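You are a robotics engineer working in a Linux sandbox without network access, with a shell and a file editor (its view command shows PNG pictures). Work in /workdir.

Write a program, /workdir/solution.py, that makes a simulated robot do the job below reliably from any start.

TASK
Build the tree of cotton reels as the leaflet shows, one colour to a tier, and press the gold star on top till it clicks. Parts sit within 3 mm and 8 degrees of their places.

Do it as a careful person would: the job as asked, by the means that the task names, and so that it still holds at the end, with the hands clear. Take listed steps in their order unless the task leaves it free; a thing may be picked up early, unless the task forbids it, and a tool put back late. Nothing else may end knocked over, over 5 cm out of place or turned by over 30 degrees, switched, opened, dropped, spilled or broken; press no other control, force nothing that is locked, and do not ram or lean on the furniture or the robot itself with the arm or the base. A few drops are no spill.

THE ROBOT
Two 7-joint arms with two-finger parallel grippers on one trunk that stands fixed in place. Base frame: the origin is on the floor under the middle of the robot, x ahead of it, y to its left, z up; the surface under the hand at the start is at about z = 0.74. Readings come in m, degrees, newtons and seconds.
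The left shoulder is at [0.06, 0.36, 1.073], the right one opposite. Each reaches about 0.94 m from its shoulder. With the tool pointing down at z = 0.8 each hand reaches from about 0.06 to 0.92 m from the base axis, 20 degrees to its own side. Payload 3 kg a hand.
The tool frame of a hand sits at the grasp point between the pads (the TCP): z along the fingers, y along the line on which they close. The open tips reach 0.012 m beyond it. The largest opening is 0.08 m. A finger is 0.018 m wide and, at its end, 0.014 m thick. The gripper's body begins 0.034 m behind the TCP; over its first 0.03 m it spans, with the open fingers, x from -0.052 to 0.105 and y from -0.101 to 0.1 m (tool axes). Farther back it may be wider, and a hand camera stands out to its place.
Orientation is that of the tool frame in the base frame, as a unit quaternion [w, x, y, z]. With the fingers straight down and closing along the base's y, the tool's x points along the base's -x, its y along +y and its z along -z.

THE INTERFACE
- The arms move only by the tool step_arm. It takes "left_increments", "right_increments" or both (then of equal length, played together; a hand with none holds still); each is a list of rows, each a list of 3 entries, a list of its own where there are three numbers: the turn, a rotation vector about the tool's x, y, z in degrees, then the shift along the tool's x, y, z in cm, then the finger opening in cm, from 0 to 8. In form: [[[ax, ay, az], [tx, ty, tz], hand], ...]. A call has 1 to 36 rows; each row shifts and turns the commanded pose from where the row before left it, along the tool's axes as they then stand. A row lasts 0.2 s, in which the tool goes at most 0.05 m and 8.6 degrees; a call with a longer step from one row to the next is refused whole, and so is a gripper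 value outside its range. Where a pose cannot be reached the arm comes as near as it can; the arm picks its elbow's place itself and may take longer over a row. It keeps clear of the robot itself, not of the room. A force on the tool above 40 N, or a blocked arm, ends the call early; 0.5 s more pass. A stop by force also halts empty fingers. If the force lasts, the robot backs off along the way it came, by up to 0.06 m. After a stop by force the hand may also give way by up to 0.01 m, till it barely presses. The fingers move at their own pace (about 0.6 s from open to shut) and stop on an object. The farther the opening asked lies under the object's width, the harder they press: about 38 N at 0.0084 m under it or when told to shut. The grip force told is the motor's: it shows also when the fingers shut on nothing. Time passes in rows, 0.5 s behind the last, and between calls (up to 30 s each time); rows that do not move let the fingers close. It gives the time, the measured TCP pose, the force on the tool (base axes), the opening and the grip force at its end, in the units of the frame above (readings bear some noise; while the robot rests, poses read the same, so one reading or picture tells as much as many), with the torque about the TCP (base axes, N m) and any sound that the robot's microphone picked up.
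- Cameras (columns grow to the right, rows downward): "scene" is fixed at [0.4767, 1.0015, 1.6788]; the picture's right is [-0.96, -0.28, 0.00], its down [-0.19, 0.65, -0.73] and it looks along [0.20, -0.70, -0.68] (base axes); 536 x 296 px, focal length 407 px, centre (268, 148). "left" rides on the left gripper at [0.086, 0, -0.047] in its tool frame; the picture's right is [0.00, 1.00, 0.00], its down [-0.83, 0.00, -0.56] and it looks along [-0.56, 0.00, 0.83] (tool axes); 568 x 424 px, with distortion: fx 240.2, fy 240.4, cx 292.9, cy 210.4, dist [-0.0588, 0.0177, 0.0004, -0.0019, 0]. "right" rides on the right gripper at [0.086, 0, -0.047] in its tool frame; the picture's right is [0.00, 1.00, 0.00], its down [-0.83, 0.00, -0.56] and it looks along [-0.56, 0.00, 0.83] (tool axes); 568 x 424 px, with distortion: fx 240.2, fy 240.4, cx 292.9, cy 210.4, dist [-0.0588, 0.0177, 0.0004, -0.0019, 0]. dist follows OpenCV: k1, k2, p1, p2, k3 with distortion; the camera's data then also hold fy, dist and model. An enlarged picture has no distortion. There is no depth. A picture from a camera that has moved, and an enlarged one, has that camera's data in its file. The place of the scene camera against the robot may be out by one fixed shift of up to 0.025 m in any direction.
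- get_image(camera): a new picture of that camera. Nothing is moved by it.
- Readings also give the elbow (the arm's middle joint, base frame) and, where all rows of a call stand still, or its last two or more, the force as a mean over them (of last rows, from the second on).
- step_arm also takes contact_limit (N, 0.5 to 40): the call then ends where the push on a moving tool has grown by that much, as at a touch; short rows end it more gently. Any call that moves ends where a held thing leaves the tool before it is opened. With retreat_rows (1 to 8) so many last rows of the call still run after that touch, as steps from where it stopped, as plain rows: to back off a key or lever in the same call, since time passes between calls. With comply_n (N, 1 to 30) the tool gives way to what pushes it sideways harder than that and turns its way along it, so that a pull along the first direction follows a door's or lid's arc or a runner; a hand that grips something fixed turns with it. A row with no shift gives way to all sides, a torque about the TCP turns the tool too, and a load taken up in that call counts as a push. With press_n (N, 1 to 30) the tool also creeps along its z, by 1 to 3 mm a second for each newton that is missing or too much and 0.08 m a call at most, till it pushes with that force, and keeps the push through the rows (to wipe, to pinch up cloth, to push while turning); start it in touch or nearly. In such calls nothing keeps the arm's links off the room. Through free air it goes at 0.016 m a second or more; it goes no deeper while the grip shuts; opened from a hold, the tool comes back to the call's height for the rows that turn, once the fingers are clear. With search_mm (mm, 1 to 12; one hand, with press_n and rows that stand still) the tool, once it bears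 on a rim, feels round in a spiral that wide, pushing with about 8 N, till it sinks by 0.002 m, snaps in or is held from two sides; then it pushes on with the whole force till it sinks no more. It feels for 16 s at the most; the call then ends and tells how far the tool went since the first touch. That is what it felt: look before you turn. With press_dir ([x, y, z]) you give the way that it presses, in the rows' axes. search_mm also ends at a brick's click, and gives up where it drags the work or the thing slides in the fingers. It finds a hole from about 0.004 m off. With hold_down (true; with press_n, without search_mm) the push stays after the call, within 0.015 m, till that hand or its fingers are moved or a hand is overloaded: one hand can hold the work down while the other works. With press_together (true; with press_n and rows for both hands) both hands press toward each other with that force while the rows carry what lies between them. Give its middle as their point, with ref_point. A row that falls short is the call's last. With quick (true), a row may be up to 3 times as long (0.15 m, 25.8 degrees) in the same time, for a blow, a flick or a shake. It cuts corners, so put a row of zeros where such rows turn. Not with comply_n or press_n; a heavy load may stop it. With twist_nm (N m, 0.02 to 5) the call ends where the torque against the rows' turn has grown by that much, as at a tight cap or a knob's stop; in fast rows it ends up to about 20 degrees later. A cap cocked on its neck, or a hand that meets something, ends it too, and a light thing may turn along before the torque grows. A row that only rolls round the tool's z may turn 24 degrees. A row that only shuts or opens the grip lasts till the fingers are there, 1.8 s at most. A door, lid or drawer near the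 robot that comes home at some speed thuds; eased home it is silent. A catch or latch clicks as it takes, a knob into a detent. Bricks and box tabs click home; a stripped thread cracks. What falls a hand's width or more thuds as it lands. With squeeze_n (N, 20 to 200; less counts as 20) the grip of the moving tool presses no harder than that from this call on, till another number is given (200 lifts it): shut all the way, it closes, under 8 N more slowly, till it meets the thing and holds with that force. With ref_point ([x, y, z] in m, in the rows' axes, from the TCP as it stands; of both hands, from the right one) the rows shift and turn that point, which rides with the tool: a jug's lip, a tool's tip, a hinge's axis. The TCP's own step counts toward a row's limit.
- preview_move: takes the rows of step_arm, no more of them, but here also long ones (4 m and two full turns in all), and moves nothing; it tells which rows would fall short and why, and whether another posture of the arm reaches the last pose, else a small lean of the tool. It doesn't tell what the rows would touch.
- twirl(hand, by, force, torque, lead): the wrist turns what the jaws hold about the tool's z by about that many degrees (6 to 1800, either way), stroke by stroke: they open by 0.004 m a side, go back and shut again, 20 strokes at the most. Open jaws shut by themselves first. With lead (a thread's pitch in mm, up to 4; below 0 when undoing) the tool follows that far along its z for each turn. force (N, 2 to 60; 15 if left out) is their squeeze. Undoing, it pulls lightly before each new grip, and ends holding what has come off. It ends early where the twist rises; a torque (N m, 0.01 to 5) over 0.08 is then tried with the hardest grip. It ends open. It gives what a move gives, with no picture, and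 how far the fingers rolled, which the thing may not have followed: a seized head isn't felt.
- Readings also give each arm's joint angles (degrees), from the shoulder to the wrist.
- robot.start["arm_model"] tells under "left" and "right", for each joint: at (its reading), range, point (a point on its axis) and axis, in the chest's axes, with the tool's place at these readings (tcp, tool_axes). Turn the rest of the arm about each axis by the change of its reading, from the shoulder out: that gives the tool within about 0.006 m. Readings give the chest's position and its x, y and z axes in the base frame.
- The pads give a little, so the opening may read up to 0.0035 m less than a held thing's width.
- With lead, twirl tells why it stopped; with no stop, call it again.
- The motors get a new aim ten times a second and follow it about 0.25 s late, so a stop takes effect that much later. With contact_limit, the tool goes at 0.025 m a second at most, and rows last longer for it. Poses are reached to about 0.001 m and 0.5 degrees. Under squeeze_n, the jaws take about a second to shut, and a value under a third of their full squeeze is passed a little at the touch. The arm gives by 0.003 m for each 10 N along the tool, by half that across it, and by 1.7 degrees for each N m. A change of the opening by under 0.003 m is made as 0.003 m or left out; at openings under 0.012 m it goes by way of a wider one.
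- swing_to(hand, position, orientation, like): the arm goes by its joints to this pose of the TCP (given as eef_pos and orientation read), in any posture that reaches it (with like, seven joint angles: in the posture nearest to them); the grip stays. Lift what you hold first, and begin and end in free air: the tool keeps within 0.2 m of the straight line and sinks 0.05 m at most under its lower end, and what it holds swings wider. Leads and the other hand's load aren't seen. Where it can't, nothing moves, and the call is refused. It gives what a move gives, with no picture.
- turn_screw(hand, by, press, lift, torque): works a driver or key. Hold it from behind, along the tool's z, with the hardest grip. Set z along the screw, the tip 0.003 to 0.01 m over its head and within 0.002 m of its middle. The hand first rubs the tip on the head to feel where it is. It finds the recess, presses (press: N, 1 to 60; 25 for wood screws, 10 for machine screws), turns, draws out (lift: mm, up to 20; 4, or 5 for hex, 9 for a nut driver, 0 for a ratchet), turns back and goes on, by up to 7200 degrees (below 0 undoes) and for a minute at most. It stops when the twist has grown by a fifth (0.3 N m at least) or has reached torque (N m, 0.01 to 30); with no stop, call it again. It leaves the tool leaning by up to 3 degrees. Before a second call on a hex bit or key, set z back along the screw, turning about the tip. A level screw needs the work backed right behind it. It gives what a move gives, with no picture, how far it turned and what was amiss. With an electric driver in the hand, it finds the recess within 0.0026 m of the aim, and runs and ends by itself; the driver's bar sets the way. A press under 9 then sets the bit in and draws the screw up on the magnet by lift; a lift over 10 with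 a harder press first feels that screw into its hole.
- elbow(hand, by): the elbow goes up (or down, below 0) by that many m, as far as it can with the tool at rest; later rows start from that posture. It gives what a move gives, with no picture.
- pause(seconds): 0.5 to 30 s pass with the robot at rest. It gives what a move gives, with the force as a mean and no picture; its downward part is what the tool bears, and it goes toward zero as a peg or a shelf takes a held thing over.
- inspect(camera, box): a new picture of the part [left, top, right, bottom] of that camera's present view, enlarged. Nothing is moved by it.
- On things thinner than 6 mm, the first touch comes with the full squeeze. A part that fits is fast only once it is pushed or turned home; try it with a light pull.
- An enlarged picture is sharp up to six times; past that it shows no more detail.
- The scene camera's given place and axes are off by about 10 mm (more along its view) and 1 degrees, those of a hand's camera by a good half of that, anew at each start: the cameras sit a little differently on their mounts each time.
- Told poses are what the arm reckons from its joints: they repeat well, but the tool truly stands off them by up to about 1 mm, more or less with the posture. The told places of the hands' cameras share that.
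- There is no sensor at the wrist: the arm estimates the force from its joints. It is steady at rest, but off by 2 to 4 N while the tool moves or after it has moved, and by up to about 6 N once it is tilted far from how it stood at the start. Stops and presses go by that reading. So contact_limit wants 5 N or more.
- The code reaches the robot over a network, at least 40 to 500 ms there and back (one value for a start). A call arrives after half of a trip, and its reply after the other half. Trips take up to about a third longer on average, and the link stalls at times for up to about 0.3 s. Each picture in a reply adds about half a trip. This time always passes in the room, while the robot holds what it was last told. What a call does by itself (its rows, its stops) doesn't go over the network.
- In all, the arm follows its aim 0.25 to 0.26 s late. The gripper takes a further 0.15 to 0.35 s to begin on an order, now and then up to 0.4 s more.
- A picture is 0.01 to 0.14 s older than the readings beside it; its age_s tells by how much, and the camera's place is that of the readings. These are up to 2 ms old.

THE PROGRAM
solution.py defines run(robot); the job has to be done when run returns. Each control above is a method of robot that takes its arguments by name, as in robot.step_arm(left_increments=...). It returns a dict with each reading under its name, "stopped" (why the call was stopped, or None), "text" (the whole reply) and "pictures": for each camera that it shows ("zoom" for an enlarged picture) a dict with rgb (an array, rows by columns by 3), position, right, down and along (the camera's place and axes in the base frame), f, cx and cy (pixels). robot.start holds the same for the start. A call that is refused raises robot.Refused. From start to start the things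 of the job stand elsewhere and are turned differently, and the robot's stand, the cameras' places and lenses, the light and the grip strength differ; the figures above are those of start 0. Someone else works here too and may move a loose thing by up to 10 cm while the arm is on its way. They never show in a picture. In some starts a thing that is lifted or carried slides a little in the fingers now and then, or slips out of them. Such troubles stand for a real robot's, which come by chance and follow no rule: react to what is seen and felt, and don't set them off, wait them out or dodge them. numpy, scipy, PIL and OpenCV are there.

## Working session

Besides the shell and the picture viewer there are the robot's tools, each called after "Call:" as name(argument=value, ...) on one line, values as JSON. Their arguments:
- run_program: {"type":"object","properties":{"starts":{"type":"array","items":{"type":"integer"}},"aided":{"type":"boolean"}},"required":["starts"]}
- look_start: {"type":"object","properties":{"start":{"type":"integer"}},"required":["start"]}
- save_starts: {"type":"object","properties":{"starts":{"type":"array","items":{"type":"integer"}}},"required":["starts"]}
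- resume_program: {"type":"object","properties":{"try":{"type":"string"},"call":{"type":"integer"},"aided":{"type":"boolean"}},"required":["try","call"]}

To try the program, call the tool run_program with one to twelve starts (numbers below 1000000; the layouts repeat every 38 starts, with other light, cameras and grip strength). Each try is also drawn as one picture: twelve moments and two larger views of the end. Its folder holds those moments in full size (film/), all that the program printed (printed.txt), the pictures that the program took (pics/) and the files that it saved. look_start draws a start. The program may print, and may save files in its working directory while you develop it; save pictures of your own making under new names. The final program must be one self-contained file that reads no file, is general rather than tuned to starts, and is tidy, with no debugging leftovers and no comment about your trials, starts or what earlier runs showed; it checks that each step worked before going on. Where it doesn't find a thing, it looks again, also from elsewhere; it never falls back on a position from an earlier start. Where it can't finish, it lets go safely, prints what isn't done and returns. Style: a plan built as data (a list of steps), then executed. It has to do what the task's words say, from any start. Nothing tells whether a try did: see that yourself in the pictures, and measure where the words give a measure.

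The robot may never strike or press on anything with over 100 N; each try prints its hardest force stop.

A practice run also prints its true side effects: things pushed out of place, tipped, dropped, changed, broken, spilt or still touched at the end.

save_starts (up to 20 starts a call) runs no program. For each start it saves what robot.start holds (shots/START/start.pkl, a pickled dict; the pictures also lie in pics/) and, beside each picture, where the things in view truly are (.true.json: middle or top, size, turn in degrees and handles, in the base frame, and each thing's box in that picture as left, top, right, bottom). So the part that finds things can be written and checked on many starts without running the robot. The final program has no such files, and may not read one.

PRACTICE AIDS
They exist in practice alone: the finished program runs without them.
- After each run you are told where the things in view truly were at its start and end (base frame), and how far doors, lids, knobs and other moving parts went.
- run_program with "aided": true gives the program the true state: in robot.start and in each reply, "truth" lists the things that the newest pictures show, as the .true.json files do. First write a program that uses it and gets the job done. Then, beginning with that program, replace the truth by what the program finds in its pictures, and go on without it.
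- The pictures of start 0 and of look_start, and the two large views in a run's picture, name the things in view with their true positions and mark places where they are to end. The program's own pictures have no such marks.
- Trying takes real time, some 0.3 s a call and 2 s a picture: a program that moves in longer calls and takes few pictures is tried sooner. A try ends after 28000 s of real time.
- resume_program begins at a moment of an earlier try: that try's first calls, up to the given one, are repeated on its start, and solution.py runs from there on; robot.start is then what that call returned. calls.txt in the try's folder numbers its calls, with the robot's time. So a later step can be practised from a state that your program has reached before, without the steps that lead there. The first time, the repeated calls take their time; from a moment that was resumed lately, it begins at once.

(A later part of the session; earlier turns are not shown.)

Call:
run_program(starts=[38,39,40,41,42,43,44,45,46,47,48,49])

```text
start 38: the program ran to its end; ended at 983 s after 666 calls; force stops 0; side effects: none; picture: runs/021_start38/film.png
truly, at the start (base frame, m): tree base middle [0.747, 0.12, 0.779], turned -90.0 degrees; green cotton reel middle [0.596, 0.406, 0.762], turned -48.0 degrees; green cotton reel middle [0.599, 0.329, 0.762], turned -31.0 degrees; green cotton reel middle [0.598, 0.182, 0.762], turned 24.0 degrees; green cotton reel middle [0.672, 0.399, 0.762], turned 56.0 degrees; green cotton reel middle [0.679, 0.333, 0.762], turned 87.0 degrees; green cotton reel middle [0.599, 0.254, 0.762], turned 155.0 degrees; green cotton reel middle [0.734, 0.387, 0.762], turned 168.0 degrees; large round tier middle [0.869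, 0.325, 0.772], turned -67.0 degrees; red cotton reel middle [0.625, -0.202, 0.762], turned -94.0 degrees; red cotton reel middle [0.604, -0.118, 0.762], turned -91.0 degrees; red cotton reel middle [0.599, 0.052, 0.762], turned -26.0 degrees; red cotton reel middle [0.657, -0.153, 0.762], turned -2.0 degrees; red cotton reel middle [0.598, -0.02, 0.762], turned 53.0 degrees; small round tier middle [0.878, -0.033, 0.772], turned -76.0 degrees; white cotton reel middle [0.773, -0.083, 0.762], turned 122.0 degrees
truly, at the end (base frame, m): tree base middle [0.746, 0.121, 0.779], turned -90.0 degrees; green cotton reel middle [0.67, 0.122, 0.784], turned -121.0 degrees; green cotton reel middle [0.699, 0.181, 0.784], turned -15.0 degrees; green cotton reel middle [0.814, 0.154, 0.784], turned 54.0 degrees; green cotton reel middle [0.699, 0.062, 0.784], turned 42.0 degrees; green cotton reel middle [0.762, 0.047, 0.784], turned 85.0 degrees; green cotton reel middle [0.814, 0.088, 0.784], turned 155.0 degrees; green cotton reel middle [0.763, 0.195, 0.784], turned 153.0 degrees; large round tier middle [0.746, 0.121, 0.839], turned -91.0 degrees; red cotton reel middle [0.689, 0.122, 0.837], turned -51.0 degrees; red cotton reel middle [0.73, 0.175, 0.837], turned -95.0 degrees; red cotton reel middle [0.792, 0.154, 0.837], turned -74.0 degrees; red cotton reel middle [0.727, 0.068, 0.837], turned -5.0 degrees; red cotton reel middle [0.79, 0.088, 0.837], turned 37.0 degrees; small round tier middle [0.746, 0.122, 0.891], turned -89.0 degrees; white cotton reel middle [0.763, 0.153, 0.889], turned 60.0 degrees
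Trouble: the fingers have not closed on the green reel
calls 666 cpu 62.124079093

start 39: the program ran to its end; ended at 972 s after 643 calls; force stops 0; side effects: none; picture: runs/021_start39/film.png
truly, at the start (base frame, m): tree base middle [0.747, 0.12, 0.779], turned -90.0 degrees; green cotton reel middle [0.62, 0.392, 0.762], turned -39.0 degrees; green cotton reel middle [0.62, 0.334, 0.762], turned -20.0 degrees; green cotton reel middle [0.597, 0.201, 0.762], turned 36.0 degrees; green cotton reel middle [0.681, 0.398, 0.762], turned 58.0 degrees; green cotton reel middle [0.616, 0.268, 0.762], turned 77.0 degrees; green cotton reel middle [0.697, 0.286, 0.762], turned 141.0 degrees; green cotton reel middle [0.741, 0.381, 0.762], turned 162.0 degrees; large round tier middle [0.849, 0.316, 0.772], turned -75.0 degrees; red cotton reel middle [0.626, -0.168, 0.762], turned -115.0 degrees; red cotton reel middle [0.589, -0.097, 0.762], turned -72.0 degrees; red cotton reel middle [0.602, 0.046, 0.762], turned -70.0 degrees; red cotton reel middle [0.69, -0.186, 0.762], turned -2.0 degrees; red cotton reel middle [0.743, -0.028, 0.762], turned 35.0 degrees; small round tier middle [0.865, -0.035, 0.772], turned -70.0 degrees; white cotton reel middle [0.738, -0.1, 0.762], turned 81.0 degrees
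truly, at the end (base frame, m): tree base middle [0.743, 0.122, 0.779], turned -90.0 degrees; green cotton reel middle [0.667, 0.122, 0.784], turned -112.0 degrees; green cotton reel middle [0.695, 0.181, 0.784], turned 8.0 degrees; green cotton reel middle [0.811, 0.089, 0.784], turned 50.0 degrees; green cotton reel middle [0.695, 0.062, 0.784], turned 44.0 degrees; green cotton reel middle [0.76, 0.048, 0.784], turned 107.0 degrees; green cotton reel middle [0.811, 0.155, 0.784], turned 141.0 degrees; green cotton reel middle [0.76, 0.195, 0.784], turned 147.0 degrees; large round tier middle [0.743, 0.122, 0.839], turned -89.0 degrees; red cotton reel middle [0.726, 0.068, 0.837], turned -115.0 degrees; red cotton reel middle [0.725, 0.175, 0.837], turned -72.0 degrees; red cotton reel middle [0.788, 0.09, 0.837], turned -116.0 degrees; red cotton reel middle [0.686, 0.12, 0.837], turned -17.0 degrees; red cotton reel middle [0.787, 0.155, 0.837], turned 80.0 degrees; small round tier middle [0.743, 0.122, 0.891], turned -90.0 degrees; white cotton reel middle [0.76, 0.153, 0.889], turned 6.0 degrees
calls 643 cpu 57.439452242

start 40: the program ran to its end; ended at 1147 s after 678 calls; force stops 0; side effects: none; picture: runs/021_start40/film.png
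truly, at the start (base frame, m): tree base middle [0.747, 0.12, 0.779], turned -90.0 degrees; green cotton reel middle [0.615, 0.409, 0.762], turned -62.0 degrees; green cotton reel middle [0.606, 0.347, 0.762], turned -25.0 degrees; green cotton reel middle [0.603, 0.152, 0.762], turned -15.0 degrees; green cotton reel middle [0.678, 0.414, 0.762], turned 70.0 degrees; green cotton reel middle [0.618, 0.26, 0.762], turned 110.0 degrees; green cotton reel middle [0.699, 0.295, 0.762], turned 126.0 degrees; green cotton reel middle [0.736, 0.394, 0.762], turned 165.0 degrees; large round tier middle [0.855, 0.319, 0.772], turned -73.0 degrees; red cotton reel middle [0.608, -0.179, 0.762], turned -119.0 degrees; red cotton reel middle [0.621, -0.113, 0.762], turned -75.0 degrees; red cotton reel middle [0.598, -0.045, 0.762], turned -55.0 degrees; red cotton reel middle [0.662, -0.198, 0.762], turned -2.0 degrees; red cotton reel middle [0.744, -0.026, 0.762], turned 16.0 degrees; small round tier middle [0.865, -0.035, 0.772], turned -70.0 degrees; white cotton reel middle [0.746, -0.087, 0.762], turned 86.0 degrees
truly, at the end (base frame, m): tree base middle [0.745, 0.121, 0.779], turned -90.0 degrees; green cotton reel middle [0.669, 0.121, 0.784], turned -135.0 degrees; green cotton reel middle [0.698, 0.181, 0.784], turned -70.0 degrees; green cotton reel middle [0.813, 0.088, 0.784], turned -31.0 degrees; green cotton reel middle [0.697, 0.062, 0.784], turned 55.0 degrees; green cotton reel middle [0.762, 0.047, 0.784], turned 95.0 degrees; green cotton reel middle [0.813, 0.153, 0.784], turned 125.0 degrees; green cotton reel middle [0.762, 0.195, 0.784], turned 148.0 degrees; large round tier middle [0.745, 0.121, 0.839], turned -90.0 degrees; red cotton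 reel middle [0.688, 0.121, 0.837], turned -75.0 degrees; red cotton reel middle [0.728, 0.175, 0.837], turned -48.0 degrees; red cotton reel middle [0.79, 0.088, 0.837], turned -56.0 degrees; red cotton reel middle [0.728, 0.067, 0.837], turned 13.0 degrees; red cotton reel middle [0.79, 0.154, 0.837], turned 15.0 degrees; small round tier middle [0.745, 0.121, 0.891], turned -90.0 degrees; white cotton reel middle [0.763, 0.153, 0.889], turned 28.0 degrees
calls 678 cpu 62.046677177

start 41: the program ran to its end; ended at 1037 s after 660 calls; force stops 0; side effects: none; picture: runs/021_start41/film.png
truly, at the start (base frame, m): tree base middle [0.747, 0.12, 0.779], turned -90.0 degrees; green cotton reel middle [0.595, 0.398, 0.762], turned -48.0 degrees; green cotton reel middle [0.619, 0.339, 0.762], turned 13.0 degrees; green cotton reel middle [0.609, 0.247, 0.762], turned 18.0 degrees; green cotton reel middle [0.669, 0.414, 0.762], turned 48.0 degrees; green cotton reel middle [0.72, 0.34, 0.762], turned 99.0 degrees; green cotton reel middle [0.717, 0.278, 0.762], turned 145.0 degrees; green cotton reel middle [0.726, 0.41, 0.762], turned 178.0 degrees; large round tier middle [0.854, 0.33, 0.772], turned -73.0 degrees; red cotton reel middle [0.596, -0.176, 0.762], turned -135.0 degrees; red cotton reel middle [0.738, -0.017, 0.762], turned -98.0 degrees; red cotton reel middle [0.596, 0.011, 0.762], turned -51.0 degrees; red cotton reel middle [0.661, -0.198, 0.762], turned 6.0 degrees; red cotton reel middle [0.656, -0.138, 0.762], turned 32.0 degrees; small round tier middle [0.865, -0.035, 0.772], turned -70.0 degrees; white cotton reel middle [0.672, -0.084, 0.762], turned 90.0 degrees
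truly, at the end (base frame, m): tree base middle [0.745, 0.122, 0.779], turned -90.0 degrees; green cotton reel middle [0.698, 0.181, 0.784], turned -62.0 degrees; green cotton reel middle [0.762, 0.196, 0.784], turned 26.0 degrees; green cotton reel middle [0.813, 0.089, 0.784], turned 14.0 degrees; green cotton reel middle [0.669, 0.122, 0.784], turned 18.0 degrees; green cotton reel middle [0.762, 0.048, 0.784], turned 55.0 degrees; green cotton reel middle [0.813, 0.154, 0.784], turned 86.0 degrees; green cotton reel middle [0.697, 0.063, 0.784], turned 164.0 degrees; large round tier middle [0.745, 0.122, 0.839], turned -90.0 degrees; red cotton reel middle [0.689, 0.122, 0.837], turned -89.0 degrees; red cotton reel middle [0.79, 0.155, 0.837], turned -99.0 degrees; red cotton reel middle [0.79, 0.089, 0.837], turned -82.0 degrees; red cotton reel middle [0.728, 0.068, 0.837], turned 7.0 degrees; red cotton reel middle [0.728, 0.175, 0.837], turned 108.0 degrees; small round tier middle [0.745, 0.122, 0.891], turned -89.0 degrees; white cotton reel middle [0.762, 0.153, 0.889], turned 165.0 degrees
calls 660 cpu 61.184475803

start 42: the program ran to its end; ended at 2612 s after 1033 calls; force stops 0; side effects: tree reel green on the floor; picture: runs/021_start42/film.png
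truly, at the start (base frame, m): tree base middle [0.747, 0.12, 0.779], turned -90.0 degrees; green cotton reel middle [0.612, 0.411, 0.762], turned -58.0 degrees; green cotton reel middle [0.616, 0.33, 0.762], turned -29.0 degrees; green cotton reel middle [0.587, 0.206, 0.762], turned 22.0 degrees; green cotton reel middle [0.672, 0.416, 0.762], turned 48.0 degrees; green cotton reel middle [0.714, 0.343, 0.762], turned 95.0 degrees; green cotton reel middle [0.715, 0.258, 0.762], turned 144.0 degrees; green cotton reel middle [0.737, 0.406, 0.762], turned 169.0 degrees; large round tier middle [0.839, 0.33, 0.772], turned -81.0 degrees; red cotton reel middle [0.604, -0.183, 0.762], turned -118.0 degrees; red cotton reel middle [0.617, -0.106, 0.762], turned -88.0 degrees; red cotton reel middle [0.611, -0.006, 0.762], turned -70.0 degrees; red cotton reel middle [0.671, -0.184, 0.762], turned -1.0 degrees; red cotton reel middle [0.676, -0.114, 0.762], turned 1.0 degrees; small round tier middle [0.881, -0.035, 0.772], turned -75.0 degrees; white cotton reel middle [0.751, -0.067, 0.762], turned 75.0 degrees
truly, at the end (base frame, m): tree base middle [0.746, 0.12, 0.779], turned -90.0 degrees; green cotton reel middle [0.699, 0.061, 0.784], turned -59.0 degrees; green cotton reel middle [0.376, 0.317, 0.016], turned 24.0 degrees; green cotton reel middle [0.815, 0.088, 0.784], turned -8.0 degrees; green cotton reel middle [0.698, 0.18, 0.784], turned 65.0 degrees; green cotton reel middle [0.763, 0.046, 0.784], turned 49.0 degrees; green cotton reel middle [0.814, 0.153, 0.784], turned 173.0 degrees; green cotton reel middle [0.763, 0.195, 0.784], turned 153.0 degrees; large round tier middle [0.839, 0.33, 0.772], turned -81.0 degrees; red cotton reel middle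 [0.604, -0.183, 0.762], turned -118.0 degrees; red cotton reel middle [0.617, -0.106, 0.762], turned -88.0 degrees; red cotton reel middle [0.611, -0.006, 0.762], turned -70.0 degrees; red cotton reel middle [0.671, -0.184, 0.762], turned -1.0 degrees; red cotton reel middle [0.676, -0.114, 0.762], turned 1.0 degrees; small round tier middle [0.881, -0.035, 0.772], turned -75.0 degrees; white cotton reel middle [0.751, -0.067, 0.762], turned 75.0 degrees
Trouble: the green reel is no longer where it was
Trouble: the green reel has slipped out of the fingers
Trouble: the green reel has slipped out of the fingers
Trouble: no green reel is to be seen
Trouble: no green reel is to be seen
Trouble: no green reel is to be seen
Trouble: no green reel is to be seen
Trouble: no green reel is to be seen
Trouble: no green reel is to be seen
Trouble: no green reel is to be seen
Trouble: no green reel is to be seen
Trouble: no green reel is to be seen
Trouble: no green reel is to be seen
Not done: put green reel 7 on the base; see that the base has all its reels; put the large tier on the post of the base; line the large tier up with the base; put red reel 1 on the large tier; put red reel 2 on the large tier; put red reel 3 on the large tier; put red reel 4 on the large tier; put red reel 5 on the large tier; see that the large tier has all its reels; put the small tier on the post of the large tier; line the small tier up with the base; put white reel 1 on the small tier; put white reel 2 on the small tier; put white reel 3 on the small tier; see that the small tier has all its reels; put the star on the post of the small tier; press the star till it clicks; take the hands clear
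calls 1033 cpu 847.297462996

start 43: the program ran to its end; ended at 422 s after 267 calls; force stops 1, the hardest at 40 N; side effects: tree reel green is still touched; picture: runs/021_start43/film.png
truly, at the start (base frame, m): tree base middle [0.747, 0.12, 0.779], turned -90.0 degrees; green cotton reel middle [0.585, 0.414, 0.762], turned -52.0 degrees; green cotton reel middle [0.585, 0.331, 0.762], turned -12.0 degrees; green cotton reel middle [0.587, 0.241, 0.762], turned 19.0 degrees; green cotton reel middle [0.646, 0.409, 0.762], turned 67.0 degrees; green cotton reel middle [0.678, 0.333, 0.762], turned 122.0 degrees; green cotton reel middle [0.683, 0.271, 0.762], turned 131.0 degrees; green cotton reel middle [0.707, 0.391, 0.762], turned -165.0 degrees; large round tier middle [0.866, 0.334, 0.772], turned -65.0 degrees; red cotton reel middle [0.625, -0.199, 0.762], turned -92.0 degrees; red cotton reel middle [0.593, -0.125, 0.762], turned -78.0 degrees; red cotton reel middle [0.609, 0.026, 0.762], turned -46.0 degrees; red cotton reel middle [0.687, -0.197, 0.762], turned 13.0 degrees; red cotton reel middle [0.741, -0.021, 0.762], turned 39.0 degrees; small round tier middle [0.865, -0.035, 0.772], turned -70.0 degrees; white cotton reel middle [0.729, -0.096, 0.762], turned 85.0 degrees
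truly, at the end (base frame, m): tree base middle [0.744, 0.121, 0.779], turned -90.0 degrees; green cotton reel middle [0.585, 0.414, 0.762], turned -52.0 degrees; green cotton reel middle [0.416, 0.491, 1.025], turned 0.0 degrees; green cotton reel middle [0.812, 0.088, 0.784], turned 19.0 degrees; green cotton reel middle [0.646, 0.409, 0.762], turned 67.0 degrees; green cotton reel middle [0.761, 0.047, 0.784], turned 90.0 degrees; green cotton reel middle [0.813, 0.153, 0.784], turned 146.0 degrees; green cotton reel middle [0.761, 0.195, 0.784], turned 180.0 degrees; large round tier middle [0.866, 0.334, 0.772], turned -65.0 degrees; red cotton reel middle [0.625, -0.199, 0.762], turned -92.0 degrees; red cotton reel middle [0.593, -0.125, 0.762], turned -78.0 degrees; red cotton reel middle [0.609, 0.026, 0.762], turned -46.0 degrees; red cotton reel middle [0.687, -0.197, 0.762], turned 13.0 degrees; red cotton reel middle [0.741, -0.021, 0.762], turned 39.0 degrees; small round tier middle [0.865, -0.035, 0.772], turned -70.0 degrees; white cotton reel middle [0.729, -0.096, 0.762], turned 85.0 degrees
Trouble: the green reel does not go down over its place
Trouble: the spot is not free
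Trouble: the spot is not free
Trouble: the spot is not free
Trouble: the spot is not free
Trouble: the spot is not free
Trouble: the spot is not free
Trouble: the left hand's way down ended early: stopped in row 14 (left hand): the force on the tool passed its limit at 40 N (the readings are from after the stop); the commanded pose is now the measured one
Trouble: the spot is not free
Trouble: the spot is not free
Not done: put green reel 5 on the base; put green reel 6 on the base; put green reel 7 on the base; see that the base has all its reels; put the large tier on the post of the base; line the large tier up with the base; put red reel 1 on the large tier; put red reel 2 on the large tier; put red reel 3 on the large tier; put red reel 4 on the large tier; put red reel 5 on the large tier; see that the large tier has all its reels; put the small tier on the post of the large tier; line the small tier up with the base; put white reel 1 on the small tier; put white reel 2 on the small tier; put white reel 3 on the small tier; see that the small tier has all its reels; put the star on the post of the small tier; press the star till it clicks; take the hands clear
calls 267 cpu 52.721254167

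start 44: the program ran to its end; ended at 1020 s after 683 calls; force stops 0; side effects: none; picture: runs/021_start44/film.png
truly, at the start (base frame, m): tree base middle [0.747, 0.12, 0.779], turned -90.0 degrees; green cotton reel middle [0.594, 0.413, 0.762], turned -64.0 degrees; green cotton reel middle [0.586, 0.34, 0.762], turned -9.0 degrees; green cotton reel middle [0.59, 0.176, 0.762], turned 8.0 degrees; green cotton reel middle [0.661, 0.405, 0.762], turned 51.0 degrees; green cotton reel middle [0.665, 0.326, 0.762], turned 81.0 degrees; green cotton reel middle [0.61, 0.267, 0.762], turned 136.0 degrees; green cotton reel middle [0.738, 0.4, 0.762], turned -169.0 degrees; large round tier middle [0.843, 0.311, 0.772], turned -80.0 degrees; red cotton reel middle [0.6, -0.19, 0.762], turned -129.0 degrees; red cotton reel middle [0.616, -0.102, 0.762], turned -101.0 degrees; red cotton reel middle [0.594, -0.029, 0.762], turned -34.0 degrees; red cotton reel middle [0.676, -0.174, 0.762], turned -6.0 degrees; red cotton reel middle [0.684, -0.099, 0.762], turned 43.0 degrees; small round tier middle [0.865, -0.035, 0.772], turned -70.0 degrees; white cotton reel middle [0.756, -0.037, 0.762], turned 106.0 degrees
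truly, at the end (base frame, m): tree base middle [0.745, 0.121, 0.779], turned -89.0 degrees; green cotton reel middle [0.669, 0.12, 0.784], turned -94.0 degrees; green cotton reel middle [0.696, 0.18, 0.784], turned 22.0 degrees; green cotton reel middle [0.812, 0.155, 0.784], turned 7.0 degrees; green cotton reel middle [0.698, 0.061, 0.784], turned 36.0 degrees; green cotton reel middle [0.763, 0.047, 0.784], turned 37.0 degrees; green cotton reel middle [0.813, 0.089, 0.784], turned 135.0 degrees; green cotton reel middle [0.76, 0.195, 0.784], turned 178.0 degrees; large round tier middle [0.744, 0.121, 0.839], turned -90.0 degrees; red cotton reel middle [0.689, 0.122, 0.837], turned -87.0 degrees; red cotton reel middle [0.728, 0.175, 0.837], turned -104.0 degrees; red cotton reel middle [0.79, 0.153, 0.837], turned -22.0 degrees; red cotton reel middle [0.727, 0.068, 0.837], turned 7.0 degrees; red cotton reel middle [0.789, 0.088, 0.837], turned 41.0 degrees; small round tier middle [0.744, 0.121, 0.891], turned -91.0 degrees; white cotton reel middle [0.762, 0.09, 0.889], turned 106.0 degrees
calls 683 cpu 62.390455063

start 45: the program ran to its end; ended at 965 s after 644 calls; force stops 0; side effects: none; picture: runs/021_start45/film.png
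truly, at the start (base frame, m): tree base middle [0.747, 0.12, 0.779], turned -90.0 degrees; green cotton reel middle [0.614, 0.39, 0.762], turned -59.0 degrees; green cotton reel middle [0.602, 0.331, 0.762], turned -13.0 degrees; green cotton reel middle [0.59, 0.216, 0.762], turned 10.0 degrees; green cotton reel middle [0.681, 0.398, 0.762], turned 58.0 degrees; green cotton reel middle [0.715, 0.337, 0.762], turned 125.0 degrees; green cotton reel middle [0.675, 0.254, 0.762], turned 106.0 degrees; green cotton reel middle [0.744, 0.42, 0.762], turned 163.0 degrees; large round tier middle [0.866, 0.319, 0.772], turned -73.0 degrees; red cotton reel middle [0.596, -0.181, 0.762], turned -144.0 degrees; red cotton reel middle [0.595, -0.113, 0.762], turned -47.0 degrees; red cotton reel middle [0.606, 0.086, 0.762], turned -7.0 degrees; red cotton reel middle [0.596, -0.038, 0.762], turned -2.0 degrees; red cotton reel middle [0.671, -0.117, 0.762], turned 32.0 degrees; small round tier middle [0.857, -0.036, 0.772], turned -70.0 degrees; white cotton reel middle [0.73, -0.064, 0.762], turned 94.0 degrees
truly, at the end (base frame, m): tree base middle [0.744, 0.121, 0.779], turned -90.0 degrees; green cotton reel middle [0.696, 0.062, 0.784], turned -75.0 degrees; green cotton reel middle [0.762, 0.195, 0.784], turned -60.0 degrees; green cotton reel middle [0.813, 0.088, 0.784], turned 7.0 degrees; green cotton reel middle [0.697, 0.181, 0.784], turned 45.0 degrees; green cotton reel middle [0.761, 0.047, 0.784], turned 125.0 degrees; green cotton reel middle [0.813, 0.154, 0.784], turned 104.0 degrees; green cotton reel middle [0.668, 0.122, 0.784], turned -166.0 degrees; large round tier middle [0.744, 0.121, 0.839], turned -91.0 degrees; red cotton reel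 middle [0.688, 0.122, 0.837], turned -100.0 degrees; red cotton reel middle [0.726, 0.068, 0.837], turned 30.0 degrees; red cotton reel middle [0.79, 0.153, 0.837], turned -38.0 degrees; red cotton reel middle [0.788, 0.088, 0.837], turned -5.0 degrees; red cotton reel middle [0.728, 0.175, 0.837], turned 29.0 degrees; small round tier middle [0.744, 0.121, 0.891], turned -90.0 degrees; white cotton reel middle [0.762, 0.153, 0.889], turned 35.0 degrees
calls 644 cpu 56.182665407

start 46: the program ran to its end; ended at 1139 s after 700 calls; force stops 0; side effects: none; picture: runs/021_start46/film.png
truly, at the start (base frame, m): tree base middle [0.747, 0.12, 0.779], turned -90.0 degrees; green cotton reel middle [0.605, 0.394, 0.762], turned -41.0 degrees; green cotton reel middle [0.596, 0.33, 0.762], turned -19.0 degrees; green cotton reel middle [0.604, 0.215, 0.762], turned 33.0 degrees; green cotton reel middle [0.674, 0.406, 0.762], turned 58.0 degrees; green cotton reel middle [0.698, 0.344, 0.762], turned 78.0 degrees; green cotton reel middle [0.693, 0.259, 0.762], turned 129.0 degrees; green cotton reel middle [0.731, 0.407, 0.762], turned 176.0 degrees; large round tier middle [0.846, 0.329, 0.772], turned -74.0 degrees; red cotton reel middle [0.612, -0.163, 0.762], turned -153.0 degrees; red cotton reel middle [0.596, -0.107, 0.762], turned -96.0 degrees; red cotton reel middle [0.595, -0.042, 0.762], turned -46.0 degrees; red cotton reel middle [0.673, -0.165, 0.762], turned 3.0 degrees; red cotton reel middle [0.764, -0.039, 0.762], turned 18.0 degrees; small round tier middle [0.88, -0.038, 0.772], turned -75.0 degrees; white cotton reel middle [0.71, -0.093, 0.762], turned 100.0 degrees
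truly, at the end (base frame, m): tree base middle [0.745, 0.121, 0.779], turned -90.0 degrees; green cotton reel middle [0.698, 0.18, 0.784], turned -56.0 degrees; green cotton reel middle [0.762, 0.195, 0.784], turned -65.0 degrees; green cotton reel middle [0.814, 0.088, 0.784], turned 34.0 degrees; green cotton reel middle [0.698, 0.061, 0.784], turned 44.0 degrees; green cotton reel middle [0.762, 0.047, 0.784], turned 5.0 degrees; green cotton reel middle [0.814, 0.154, 0.784], turned 130.0 degrees; green cotton reel middle [0.669, 0.121, 0.784], turned 104.0 degrees; large round tier middle [0.745, 0.121, 0.839], turned -91.0 degrees; red cotton reel middle [0.689, 0.121, 0.837], turned -107.0 degrees; red cotton reel middle [0.729, 0.174, 0.837], turned -99.0 degrees; red cotton reel middle [0.79, 0.088, 0.837], turned -47.0 degrees; red cotton reel middle [0.727, 0.067, 0.837], turned 17.0 degrees; red cotton reel middle [0.79, 0.153, 0.837], turned 123.0 degrees; small round tier middle [0.745, 0.121, 0.891], turned -90.0 degrees; white cotton reel middle [0.763, 0.152, 0.889], turned 41.0 degrees
Trouble: the green reel has slipped out of the fingers
calls 700 cpu 70.992464659

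start 47: the program ran to its end; ended at 1075 s after 652 calls; force stops 0; side effects: none; picture: runs/021_start47/film.png
truly, at the start (base frame, m): tree base middle [0.747, 0.12, 0.779], turned -90.0 degrees; green cotton reel middle [0.603, 0.418, 0.762], turned -47.0 degrees; green cotton reel middle [0.601, 0.358, 0.762], turned -42.0 degrees; green cotton reel middle [0.593, 0.24, 0.762], turned 24.0 degrees; green cotton reel middle [0.668, 0.396, 0.762], turned 45.0 degrees; green cotton reel middle [0.715, 0.339, 0.762], turned 100.0 degrees; green cotton reel middle [0.719, 0.273, 0.762], turned 155.0 degrees; green cotton reel middle [0.728, 0.405, 0.762], turned -170.0 degrees; large round tier middle [0.853, 0.317, 0.772], turned -72.0 degrees; red cotton reel middle [0.614, -0.191, 0.762], turned -108.0 degrees; red cotton reel middle [0.614, -0.115, 0.762], turned -80.0 degrees; red cotton reel middle [0.606, 0.029, 0.762], turned -73.0 degrees; red cotton reel middle [0.668, -0.176, 0.762], turned 8.0 degrees; red cotton reel middle [0.758, -0.031, 0.762], turned 62.0 degrees; small round tier middle [0.881, -0.035, 0.772], turned -70.0 degrees; white cotton reel middle [0.761, -0.091, 0.762], turned 106.0 degrees
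truly, at the end (base frame, m): tree base middle [0.745, 0.121, 0.779], turned -90.0 degrees; green cotton reel middle [0.668, 0.122, 0.784], turned -62.0 degrees; green cotton reel middle [0.697, 0.181, 0.784], turned -102.0 degrees; green cotton reel middle [0.813, 0.088, 0.784], turned 23.0 degrees; green cotton reel middle [0.698, 0.062, 0.784], turned 30.0 degrees; green cotton reel middle [0.761, 0.047, 0.784], turned 176.0 degrees; green cotton reel middle [0.812, 0.154, 0.784], turned 95.0 degrees; green cotton reel middle [0.761, 0.196, 0.784], turned 176.0 degrees; large round tier middle [0.744, 0.121, 0.839], turned -90.0 degrees; red cotton reel middle [0.688, 0.121, 0.837], turned -63.0 degrees; red cotton reel middle [0.727, 0.175, 0.837], turned -80.0 degrees; red cotton reel middle [0.79, 0.089, 0.837], turned -117.0 degrees; red cotton reel middle [0.727, 0.067, 0.837], turned 24.0 degrees; red cotton reel middle [0.789, 0.154, 0.837], turned 32.0 degrees; small round tier middle [0.745, 0.121, 0.891], turned -91.0 degrees; white cotton reel middle [0.763, 0.152, 0.889], turned 47.0 degrees
calls 652 cpu 62.130058832

start 48: the program ran to its end; ended at 944 s after 655 calls; force stops 0; side effects: none; picture: runs/021_start48/film.png
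truly, at the start (base frame, m): tree base middle [0.747, 0.12, 0.779], turned -90.0 degrees; green cotton reel middle [0.609, 0.392, 0.762], turned -55.0 degrees; green cotton reel middle [0.607, 0.328, 0.762], turned -7.0 degrees; green cotton reel middle [0.606, 0.142, 0.762], turned 16.0 degrees; green cotton reel middle [0.68, 0.394, 0.762], turned 43.0 degrees; green cotton reel middle [0.718, 0.328, 0.762], turned 93.0 degrees; green cotton reel middle [0.694, 0.267, 0.762], turned 130.0 degrees; green cotton reel middle [0.745, 0.398, 0.762], turned 169.0 degrees; large round tier middle [0.86, 0.316, 0.772], turned -79.0 degrees; red cotton reel middle [0.601, -0.184, 0.762], turned -147.0 degrees; red cotton reel middle [0.593, -0.115, 0.762], turned -98.0 degrees; red cotton reel middle [0.603, -0.041, 0.762], turned -57.0 degrees; red cotton reel middle [0.66, -0.164, 0.762], turned -9.0 degrees; red cotton reel middle [0.607, 0.028, 0.762], turned 26.0 degrees; small round tier middle [0.865, -0.035, 0.772], turned -70.0 degrees; white cotton reel middle [0.709, -0.093, 0.762], turned 126.0 degrees
truly, at the end (base frame, m): tree base middle [0.746, 0.12, 0.779], turned -90.0 degrees; green cotton reel middle [0.669, 0.121, 0.784], turned -129.0 degrees; green cotton reel middle [0.698, 0.18, 0.784], turned 23.0 degrees; green cotton reel middle [0.814, 0.088, 0.784], turned -1.0 degrees; green cotton reel middle [0.698, 0.061, 0.784], turned 45.0 degrees; green cotton reel middle [0.762, 0.046, 0.784], turned 80.0 degrees; green cotton reel middle [0.814, 0.153, 0.784], turned 116.0 degrees; green cotton reel middle [0.763, 0.194, 0.784], turned 154.0 degrees; large round tier middle [0.745, 0.12, 0.839], turned -91.0 degrees; red cotton reel middle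 [0.69, 0.121, 0.837], turned -102.0 degrees; red cotton reel middle [0.729, 0.174, 0.837], turned -100.0 degrees; red cotton reel middle [0.79, 0.087, 0.837], turned -59.0 degrees; red cotton reel middle [0.727, 0.067, 0.837], turned 5.0 degrees; red cotton reel middle [0.791, 0.152, 0.837], turned 115.0 degrees; small round tier middle [0.745, 0.121, 0.891], turned -90.0 degrees; white cotton reel middle [0.763, 0.152, 0.889], turned 67.0 degrees
Trouble: the green reel is no longer where it was
calls 655 cpu 60.48485664

start 49: the program ran to its end; ended at 1026 s after 705 calls; force stops 0; side effects: none; picture: runs/021_start49/film.png
truly, at the start (base frame, m): tree base middle [0.747, 0.12, 0.779], turned -90.0 degrees; green cotton reel middle [0.611, 0.408, 0.762], turned -61.0 degrees; green cotton reel middle [0.601, 0.346, 0.762], turned -20.0 degrees; green cotton reel middle [0.593, 0.231, 0.762], turned 26.0 degrees; green cotton reel middle [0.669, 0.392, 0.762], turned 71.0 degrees; green cotton reel middle [0.703, 0.329, 0.762], turned 103.0 degrees; green cotton reel middle [0.707, 0.273, 0.762], turned 120.0 degrees; green cotton reel middle [0.736, 0.386, 0.762], turned 178.0 degrees; large round tier middle [0.849, 0.315, 0.772], turned -70.0 degrees; red cotton reel middle [0.599, -0.188, 0.762], turned -136.0 degrees; red cotton reel middle [0.605, -0.091, 0.762], turned -83.0 degrees; red cotton reel middle [0.597, 0.003, 0.762], turned -51.0 degrees; red cotton reel middle [0.751, -0.032, 0.762], turned 5.0 degrees; red cotton reel middle [0.661, -0.129, 0.762], turned 48.0 degrees; small round tier middle [0.865, -0.035, 0.772], turned -70.0 degrees; white cotton reel middle [0.734, -0.086, 0.762], turned 97.0 degrees
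truly, at the end (base frame, m): tree base middle [0.744, 0.121, 0.779], turned -91.0 degrees; green cotton reel middle [0.668, 0.122, 0.784], turned -135.0 degrees; green cotton reel middle [0.697, 0.181, 0.784], turned -65.0 degrees; green cotton reel middle [0.812, 0.087, 0.784], turned 26.0 degrees; green cotton reel middle [0.695, 0.062, 0.784], turned 55.0 degrees; green cotton reel middle [0.759, 0.046, 0.784], turned 87.0 degrees; green cotton reel middle [0.813, 0.153, 0.784], turned -180.0 degrees; green cotton reel middle [0.762, 0.195, 0.784], turned 164.0 degrees; large round tier middle [0.744, 0.121, 0.839], turned -91.0 degrees; red cotton reel middle [0.688, 0.122, 0.837], turned -89.0 degrees; red cotton reel middle [0.728, 0.174, 0.837], turned -82.0 degrees; red cotton reel middle [0.788, 0.087, 0.837], turned -83.0 degrees; red cotton reel middle [0.789, 0.153, 0.837], turned 104.0 degrees; red cotton reel middle [0.726, 0.067, 0.837], turned 50.0 degrees; small round tier middle [0.744, 0.121, 0.891], turned -91.0 degrees; white cotton reel middle [0.763, 0.152, 0.889], turned 39.0 degrees
Trouble: the red reel has not stayed in its place
calls 705 cpu 68.371422171
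```

```bash
cd /workdir && n=$(grep -n "Trouble: the green reel does not go" runs/021_start43/trace.txt | head -1 | cut -d: -f1) && sed -n "$((n-75)),$((n+45))p" runs/021_start43/trace.txt | grep -v inspect | cut -c1-210
```

```text
   #144 t215.9 l rows 2  -> [0.7068, 0.3903, 0.7705] F[-1.0, 0.0, 0.4] w0.0318 q[5, 43, -8, 103, 9, 35, -8] 
 look_at(left <green reel [0.7075 0.3897 0.7388] y2.2 l0.1>) = Fit([0.7078 0.39   0.7391] y0.9 l0.1 s0.98)  [0.2s]
 pick() = None <green reel [-0.001  -0.0003  0.0314] y179.7 l179.9> [0.4s]
 sight() = St([0.7595 0.1945 0.8488] y-15.0 t-0.0)  [0.1s]
   #147 t221.7 l rows 18  -> [0.7582, 0.1952, 0.8481] F[-1.4, 2.1, 3.6] w0.0318 q[16, 45, -3, 85, 3, 50, -4] 
 check_grip(left) = None scores [0.93, 0.91] held <green reel [-0.0009  0.0001  0.0318] y179.7 l180.0> [0.3s]
 follow_disc(<base [0.7437 0.1197 0.7403] y0.1 l0.0>) = True Fit([0.7437 0.1197 0.7392] y0.1 l0.2 s0.86) [0.2s]
 take_aim(left <base [0.7437 0.1197 0.7403] y0.1 l0.0> 5) = St([0.7596 0.1939 0.7941] y-15.0 t-0.0)  [0.6s]
   #152 t226.0 l rows 3  -> [0.7585, 0.1944, 0.8479] F[-1.6, 1.5, 3.3] w0.0318 q[16, 45, -3, 85, 3, 50, -3] 
   #153 t228.0 l rows 7 {'contact_limit': 10.0} -> [0.7581, 0.1947, 0.8155] F[-1.3, -0.1, 3.8] w0.0318 q[16, 48, -3, 84, 3, 48, -4] 
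   #154 t228.8 l rows 1  -> [0.7596, 0.194, 0.8154] F[-0.6, 0.0, 3.1] w0.0318 q[16, 49, -3, 84, 3, 48, -3] 
   #155 t230.8 l rows 7 {'contact_limit': 7.0} -> [0.7601, 0.1941, 0.7949] F[-0.1, 1.0, 2.5] w0.0318 q[16, 51, -3, 83, 3, 46, -4] 
   #156 t231.6 l rows 1  -> [0.7601, 0.1942, 0.7951] F[-0.2, 1.1, 2.7] w0.0318 q[16, 51, -3, 83, 3, 46, -3] 
   #157 t232.8 l rows 2  -> [0.7602, 0.1942, 0.7951] F[-0.2, 1.1, 2.8] w0.0418 q[16, 51, -3, 83, 3, 46, -3] 
   #158 t233.9 l rows 2  -> [0.7596, 0.1941, 0.8363] F[-1.4, 0.3, 0.7] w0.0418 q[16, 46, -3, 84, 3, 49, -3] 
 look_at(left <green reel [0.7605 0.1938 0.7631] y-14.6 l0.0>) = Fit([0.7595 0.1938 0.7617] y-13.4 l0.1 s0.81)  [0.2s]
Done: put green reel 4 on the base
   #161 t237.7 l rows 8  -> [0.5894, 0.3305, 0.898] F[-3.1, -0.2, 1.8] w0.0418 q[12, 21, -10, 114, 4, 65, -3] 
 find_parts: <green reel [0.584 0.331 0.74 ] y2 s0.87> <green reel [0.585 0.413 0.74 ] y3 s0.88> <green reel [0.646 0.408 0.74 ] y0 s0.79>
 choose_carry(green reel Goal([0.6962 0.179  0.7623] y0.1 l0.0)) = Carry(0.09 left <green reel [0.5845 0.3306 0.7402] y2.2 l0.0> St([0.5844 0.3306 0.7732] y-15.0 t0.0) w0.032 o0.050 -> Goal([0.6962 0.179  0.762
   #164 t242.0 l rows 6  -> [0.5834, 0.3311, 0.8289] F[-3.2, 2.2, 2.6] w0.0500 q[10, 21, -6, 132, 5, 27, -15] 
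 look_at(left <green reel [0.5845 0.3306 0.7402] y2.2 l0.0>) = Fit([0.5852 0.3302 0.7388] y2.2 l0.1 s0.95)  [0.1s]
   #167 t244.7 l rows 3  -> [0.5833, 0.331, 0.8289] F[-3.2, 2.2, 2.5] w0.0500 q[10, 21, -6, 132, 5, 27, -15] 
   #168 t245.5 l rows 1  -> [0.5856, 0.33, 0.8279] F[-2.4, 1.0, 2.0] w0.0500 q[10, 21, -6, 132, 5, 28, -15] 
   #169 t248.5 l rows 12 {'contact_limit': 10.0} -> [0.5856, 0.3305, 0.7705] F[-0.1, -0.9, 5.2] w0.0500 q[9, 30, -5, 130, 7, 21, -17] 
   #170 t249.9 l rows 2  -> [0.5856, 0.3305, 0.7705] F[0.0, -0.9, 5.1] w0.0318 q[9, 29, -5, 130, 7, 21, -17] 
 look_at(left <green reel [0.5852 0.3302 0.7388] y2.2 l0.1>) = Fit([0.586  0.3305 0.7393] y1.3 l0.1 s0.96)  [0.2s]
 pick() = None <green reel [-0.0003  0.0002  0.0312] y164.0 l179.7> [0.4s]
 sight() = St([0.6958 0.1789 0.8486] y-15.0 t0.0)  [0.1s]
   #173 t255.5 l rows 17  -> [0.6943, 0.18, 0.8479] F[-1.1, 1.1, 0.6] w0.0303 q[19, 36, -4, 102, 3, 42, -1] 
 check_grip(left) = None scores [0.07, 0.1, 0.11, 0.11, 0.05, 0.08, 0.05, 0.1, 0.07, 0.11, 0.07, 0.1, 0.07, 0.16, 0.06, 0.14] held <green reel [-0.0003  0.0002  0.0312] y164.0 l179.7> [2.2s]
 follow_disc(<base [0.7435 0.1198 0.7403] y0.2 l0.0>) = True Fit([0.7435 0.1198 0.7391] y0.2 l0.1 s0.73) [0.2s]
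 take_aim(left <base [0.7435 0.1198 0.7403] y0.2 l0.0> 6) = St([0.6955 0.179  0.7935] y-15.0 t0.0)  [2.6s]
   #178 t261.7 l rows 3  -> [0.6943, 0.1802, 0.8479] F[-1.1, 1.0, 0.4] w0.0303 q[19, 36, -4, 102, 3, 42, -1] 
   #179 t263.4 l rows 7 {'contact_limit': 10.0} -> [0.6946, 0.1797, 0.8322] F[-0.6, 0.7, 2.9] w0.0303 q[19, 37, -3, 102, 3, 41, -1] ["stopped in row 5 (left hand): the force on the tool changed by as much as wa
   #180 t264.2 l rows 1  -> [0.6944, 0.1798, 0.8489] F[-0.3, -0.6, -0.6] w0.0303 q[19, 36, -4, 102, 3, 43, -1] 
 sight() = St([0.6955 0.179  0.8486] y-15.0 t0.0)  [0.1s]
   #181 t265.5 l rows 3  -> [0.6945, 0.1798, 0.8488] F[-0.3, -0.5, -0.8] w0.0303 q[19, 36, -4, 102, 3, 43, -1] 
 check_grip(left) = None scores [0.07, 0.1, 0.12, 0.07, 0.06, 0.08, 0.06, 0.09, 0.09, 0.09, 0.1, 0.11, 0.1, 0.17, 0.1, 0.13] held <green reel [-0.0003  0.0002  0.0312] y164.0 l179.7> [2.1s]
 follow_disc(<base [0.7435 0.1197 0.7403] y0.1 l0.0>) = True Fit([0.7435 0.1197 0.7391] y0.1 l0.1 s0.78) [0.2s]
 take_aim(left <base [0.7435 0.1197 0.7403] y0.1 l0.0> 6) = St([0.6956 0.1789 0.7935] y-15.0 t0.0)  [2.5s]
   #186 t271.7 l rows 3  -> [0.6945, 0.1798, 0.8488] F[-0.3, -0.7, -0.6] w0.0303 q[19, 36, -4, 102, 3, 43, -1] 
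   #187 t273.5 l rows 7 {'contact_limit': 10.0} -> [0.6951, 0.1797, 0.8322] F[0.4, -0.2, 2.5] w0.0303 q[19, 37, -3, 102, 3, 41, -1] ["stopped in row 6 (left hand): the force on the tool changed by as much as wa
   #188 t274.4 l rows 1  -> [0.6948, 0.1796, 0.8489] F[-0.3, -0.1, 2.0] w0.0303 q[19, 36, -3, 102, 3, 43, -1] 
 sight() = St([0.6956 0.1789 0.8486] y-15.0 t0.0)  [0.1s]
   #189 t275.7 l rows 3  -> [0.6948, 0.1796, 0.8487] F[-0.3, -0.1, 2.1] w0.0303 q[19, 36, -3, 102, 3, 43, -1] 
 check_grip(left) = None scores [0.05, 0.09, 0.11, 0.1, 0.05, 0.08, 0.05, 0.05, 0.06, 0.09, 0.06, 0.12, 0.13, 0.15, 0.09, 0.16] held <green reel [-0.0003  0.0002  0.0312] y164.0 l179.7> [2.4s]
 follow_disc(<base [0.7435 0.1197 0.7403] y0.2 l0.0>) = True Fit([0.7435 0.1197 0.7391] y0.2 l0.1 s0.73) [0.2s]
 take_aim(left <base [0.7435 0.1197 0.7403] y0.2 l0.0> 6) = St([0.6956 0.1789 0.7935] y-15.0 t0.0)  [2.7s]
   #194 t282.1 l rows 3  -> [0.6948, 0.1796, 0.8487] F[-0.3, -0.1, 2.1] w0.0303 q[19, 36, -3, 102, 3, 43, -1] 
   #195 t283.9 l rows 7 {'contact_limit': 10.0} -> [0.6955, 0.18, 0.8324] F[-2.6, 0.5, 3.7] w0.0303 q[19, 37, -3, 101, 3, 41, -1] ["stopped in row 6 (left hand): the force on the tool changed by as much as was 
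   #196 t284.7 l rows 1  -> [0.694, 0.1799, 0.8478] F[-0.4, -1.9, -0.2] w0.0303 q[19, 36, -3, 102, 3, 42, -1] 
 sight() = St([0.6956 0.1789 0.8486] y-15.0 t0.0)  [0.1s]
   #197 t286.0 l rows 3  -> [0.6943, 0.1798, 0.848] F[-0.5, -1.7, 0.0] w0.0303 q[19, 36, -3, 102, 3, 42, -1] 
 check_grip(left) = None scores [0.04, 0.16, 0.1, 0.09, 0.05, 0.07, 0.07, 0.09, 0.05, 0.1, 0.08, 0.09, 0.1, 0.15, 0.12, 0.15] held <green reel [-0.0003  0.0002  0.0312] y164.0 l179.7> [2.2s]
 follow_disc(<base [0.7434 0.1196 0.7403] y0.1 l0.0>) = True Fit([0.7434 0.1196 0.7391] y0.1 l0.1 s0.75) [0.2s]
 take_aim(left <base [0.7434 0.1196 0.7403] y0.1 l0.0> 6) = St([0.6955 0.1788 0.7935] y-15.0 t0.0)  [2.6s]
   #202 t292.3 l rows 3  -> [0.6943, 0.1798, 0.848] F[-0.4, -1.9, 0.0] w0.0303 q[19, 36, -3, 102, 3, 42, -1] 
   #203 t294.1 l rows 7 {'contact_limit': 10.0} -> [0.6947, 0.1797, 0.8325] F[0.4, -1.3, 3.4] w0.0303 q[19, 37, -3, 102, 3, 41, -1] ["stopped in row 6 (left hand): the force on the tool changed by as much as wa
   #204 t295.0 l rows 1  -> [0.6946, 0.1797, 0.8486] F[-0.2, 0.1, 1.6] w0.0303 q[19, 36, -3, 102, 3, 43, -1] 
Trouble: the green reel does not go down over its place
   #205 t295.9 l rows 1  -> [0.6943, 0.1799, 0.8484] F[-0.2, 0.1, 2.3] w0.0303 q[19, 36, -3, 102, 3, 43, -1] 
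   #206 t298.2 l rows 8  -> [0.6585, 0.2509, 0.8485] F[-0.4, 0.4, 1.2] w0.0303 q[14, 28, -4, 114, 3, 37, -7] 
 check_grip(left) = None scores [0.03, 0.05, 0.09, 0.13, 0.03, 0.06, 0.08, 0.08, 0.04, 0.06, 0.06, 0.15, 0.09, 0.12, 0.03, 0.13] held <green reel [-0.0003  0.0002  0.0312] y164.0 l179.7> [2.0s]
   #209 t302.8 l rows 3  -> [0.6585, 0.2509, 0.8483] F[-0.5, 0.5, 1.1] w0.0303 q[14, 28, -4, 114, 3, 37, -7] 
   #210 t306.1 l rows 15 {'contact_limit': 10.0} -> [0.6587, 0.2508, 0.7927] F[-0.5, -2.4, 1.9] w0.0303 q[14, 35, -3, 113, 4, 32, -7] ["stopped in row 14 (left hand): the force on the tool changed by as much as
Trouble: the spot is not free
   #211 t307.4 l rows 3  -> [0.6586, 0.2505, 0.8487] F[1.0, 0.7, 0.3] w0.0303 q[14, 28, -4, 114, 3, 37, -7] 
   #212 t309.3 l rows 6  -> [0.6585, 0.251, 0.8479] F[-1.9, 1.8, 1.4] w0.0303 q[19, 29, -9, 114, 7, 37, 20] 
 check_grip(left) = None scores [0.02, 0.06, 0.09, 0.11, 0.03, 0.04, 0.05, 0.05, 0.05, 0.06, 0.06, 0.08, 0.06, 0.1, 0.05, 0.06] held <green reel [-0.0003  0.0002  0.0312] y164.0 l179.7> [1.8s]
   #215 t313.6 l rows 3  -> [0.6586, 0.2511, 0.8481] F[-1.9, 1.8, 1.4] w0.0303 q[19, 29, -9, 114, 7, 37, 20] 
   #216 t317.0 l rows 15 {'contact_limit': 10.0} -> [0.6583, 0.2505, 0.7924] F[-1.1, 0.8, 2.6] w0.0303 q[18, 36, -8, 113, 9, 32, 20] ["stopped in row 14 (left hand): the force on the tool changed by as much as 
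Trouble: the spot is not free
   #217 t318.2 l rows 3  -> [0.6583, 0.2506, 0.8489] F[-0.2, 1.9, 1.1] w0.0303 q[19, 29, -9, 114, 7, 37, 21] 
   #218 t320.9 l rows 10  -> [0.6582, 0.2509, 0.8485] F[0.3, 0.1, -0.1] w0.0303 q[8, 28, 2, 114, -2, 37, -33] 
 check_grip(left) = None scores [0.07, 0.13, 0.13, 0.11, 0.07, 0.09, 0.09, 0.06, 0.09, 0.12, 0.08, 0.17, 0.1, 0.12, 0.07, 0.17] held <green reel [-0.0003  0.0002  0.0312] y164.0 l179.7> [2.6s]
   #221 t326.1 l rows 3  -> [0.6582, 0.2509, 0.8485] F[0.3, 0.1, -0.1] w0.0303 q[8, 28, 2, 114, -2, 37, -33] 
   #222 t329.6 l rows 15 {'contact_limit': 10.0} -> [0.6583, 0.2508, 0.7924] F[-1.4, -1.1, 0.9] w0.0303 q[8, 35, 2, 113, -3, 32, -33] ["stopped in row 14 (left hand): the force on the tool changed by as much as
Trouble: the spot is not free
   #223 t330.8 l rows 3  -> [0.6585, 0.2506, 0.848] F[-1.8, 0.1, -0.4] w0.0303 q[8, 28, 3, 114, -2, 37, -33] 
   #224 t332.8 l rows 6  -> [0.658, 0.2506, 0.8481] F[-1.2, 0.6, 2.1] w0.0303 q[2, 29, 8, 115, -7, 37, -60] 
 check_grip(left) = None scores [0.04, 0.07, 0.09, 0.17, 0.08, 0.03, 0.08, 0.08, 0.07, 0.11, 0.07, 0.1, 0.09, 0.13, 0.04, 0.16] held <green reel [-0.0003  0.0002  0.0312] y164.0 l179.7> [2.4s]
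   #227 t337.7 l rows 3  -> [0.6581, 0.2506, 0.8482] F[-1.2, 0.6, 2.0] w0.0303 q[2, 29, 8, 115, -7, 37, -60] 
   #228 t341.1 l rows 15 {'contact_limit': 10.0} -> [0.6586, 0.251, 0.7922] F[-2.5, 2.0, 1.9] w0.0303 q[3, 36, 8, 113, -8, 32, -59] ["stopped in row 14 (left hand): the force on the tool changed by as much as w
Trouble: the spot is not free
   #229 t342.3 l rows 3  -> [0.6584, 0.2509, 0.8491] F[0.8, 0.3, 0.0] w0.0303 q[2, 29, 9, 114, -7, 37, -60] 
   #230 t345.4 l rows 12  -> [0.6584, 0.2511, 0.8491] F[0.0, 0.1, 2.3] w0.0303 q[-12, 31, 23, 114, -18, 39, -128] 
 check_grip(left) = None scores [0.02, 0.03, 0.07, 0.09, 0.04, 0.02, 0.05, 0.04, 0.04, 0.03, 0.06, 0.02, 0.05, 0.05, 0.04, 0.07] held <green reel [-0.0003  0.0002  0.0312] y164.0 l179.7> [1.8s]
   #233 t349.7 l rows 3  -> [0.6585, 0.2511, 0.8491] F[0.1, 0.2, 2.3] w0.0303 q[-12, 31, 23, 114, -18, 39, -128] 
   #234 t353.3 l rows 15 {'contact_limit': 10.0} -> [0.6592, 0.2514, 0.7913] F[-1.5, 0.1, 2.2] w0.0303 q[-10, 38, 20, 112, -22, 34, -125] ["stopped in row 15 (left hand): the force on the tool changed by as muc
Trouble: the spot is not free
   #235 t354.5 l rows 3  -> [0.6584, 0.2514, 0.8487] F[-0.1, 0.5, 2.1] w0.0303 q[-13, 31, 23, 114, -18, 39, -127] 
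   #236 t356.5 l rows 6  -> [0.6587, 0.2509, 0.8491] F[-1.5, -0.2, 3.7] w0.0303 q[-18, 32, 29, 114, -23, 40, -154] 
 check_grip(left) = None scores [0.01, 0.01, 0.05, 0.07, 0.04, 0.03, 0.03, 0.06, 0.03, 0.02, 0.03, 0.03, 0.03, 0.06, 0.03, 0.18] held <green reel [-0.0003  0.0002  0.0312] y164.0 l179.7> [1.8s]
   #239 t360.8 l rows 3  -> [0.6587, 0.2509, 0.8492] F[-1.4, -0.2, 3.7] w0.0303 q[-18, 32, 29, 114, -23, 40, -154] 
   #240 t364.5 l rows 15 {'contact_limit': 10.0} -> [0.6597, 0.2505, 0.7902] F[-1.4, -0.3, 1.1] w0.0303 q[-15, 39, 25, 112, -28, 35, -151] ["stopped in row 15 (left hand): the force on the tool changed by as mu
Trouble: the spot is not free
   #241 t365.8 l rows 3  -> [0.6584, 0.2509, 0.8484] F[-1.3, 1.8, 1.8] w0.0303 q[-18, 32, 29, 114, -24, 40, -154] 
   #242 t367.7 l rows 6  -> [0.6589, 0.2512, 0.8495] F[0.1, -0.5, 1.7] w0.0303 q[-23, 34, 35, 113, -29, 41, -181] 
```

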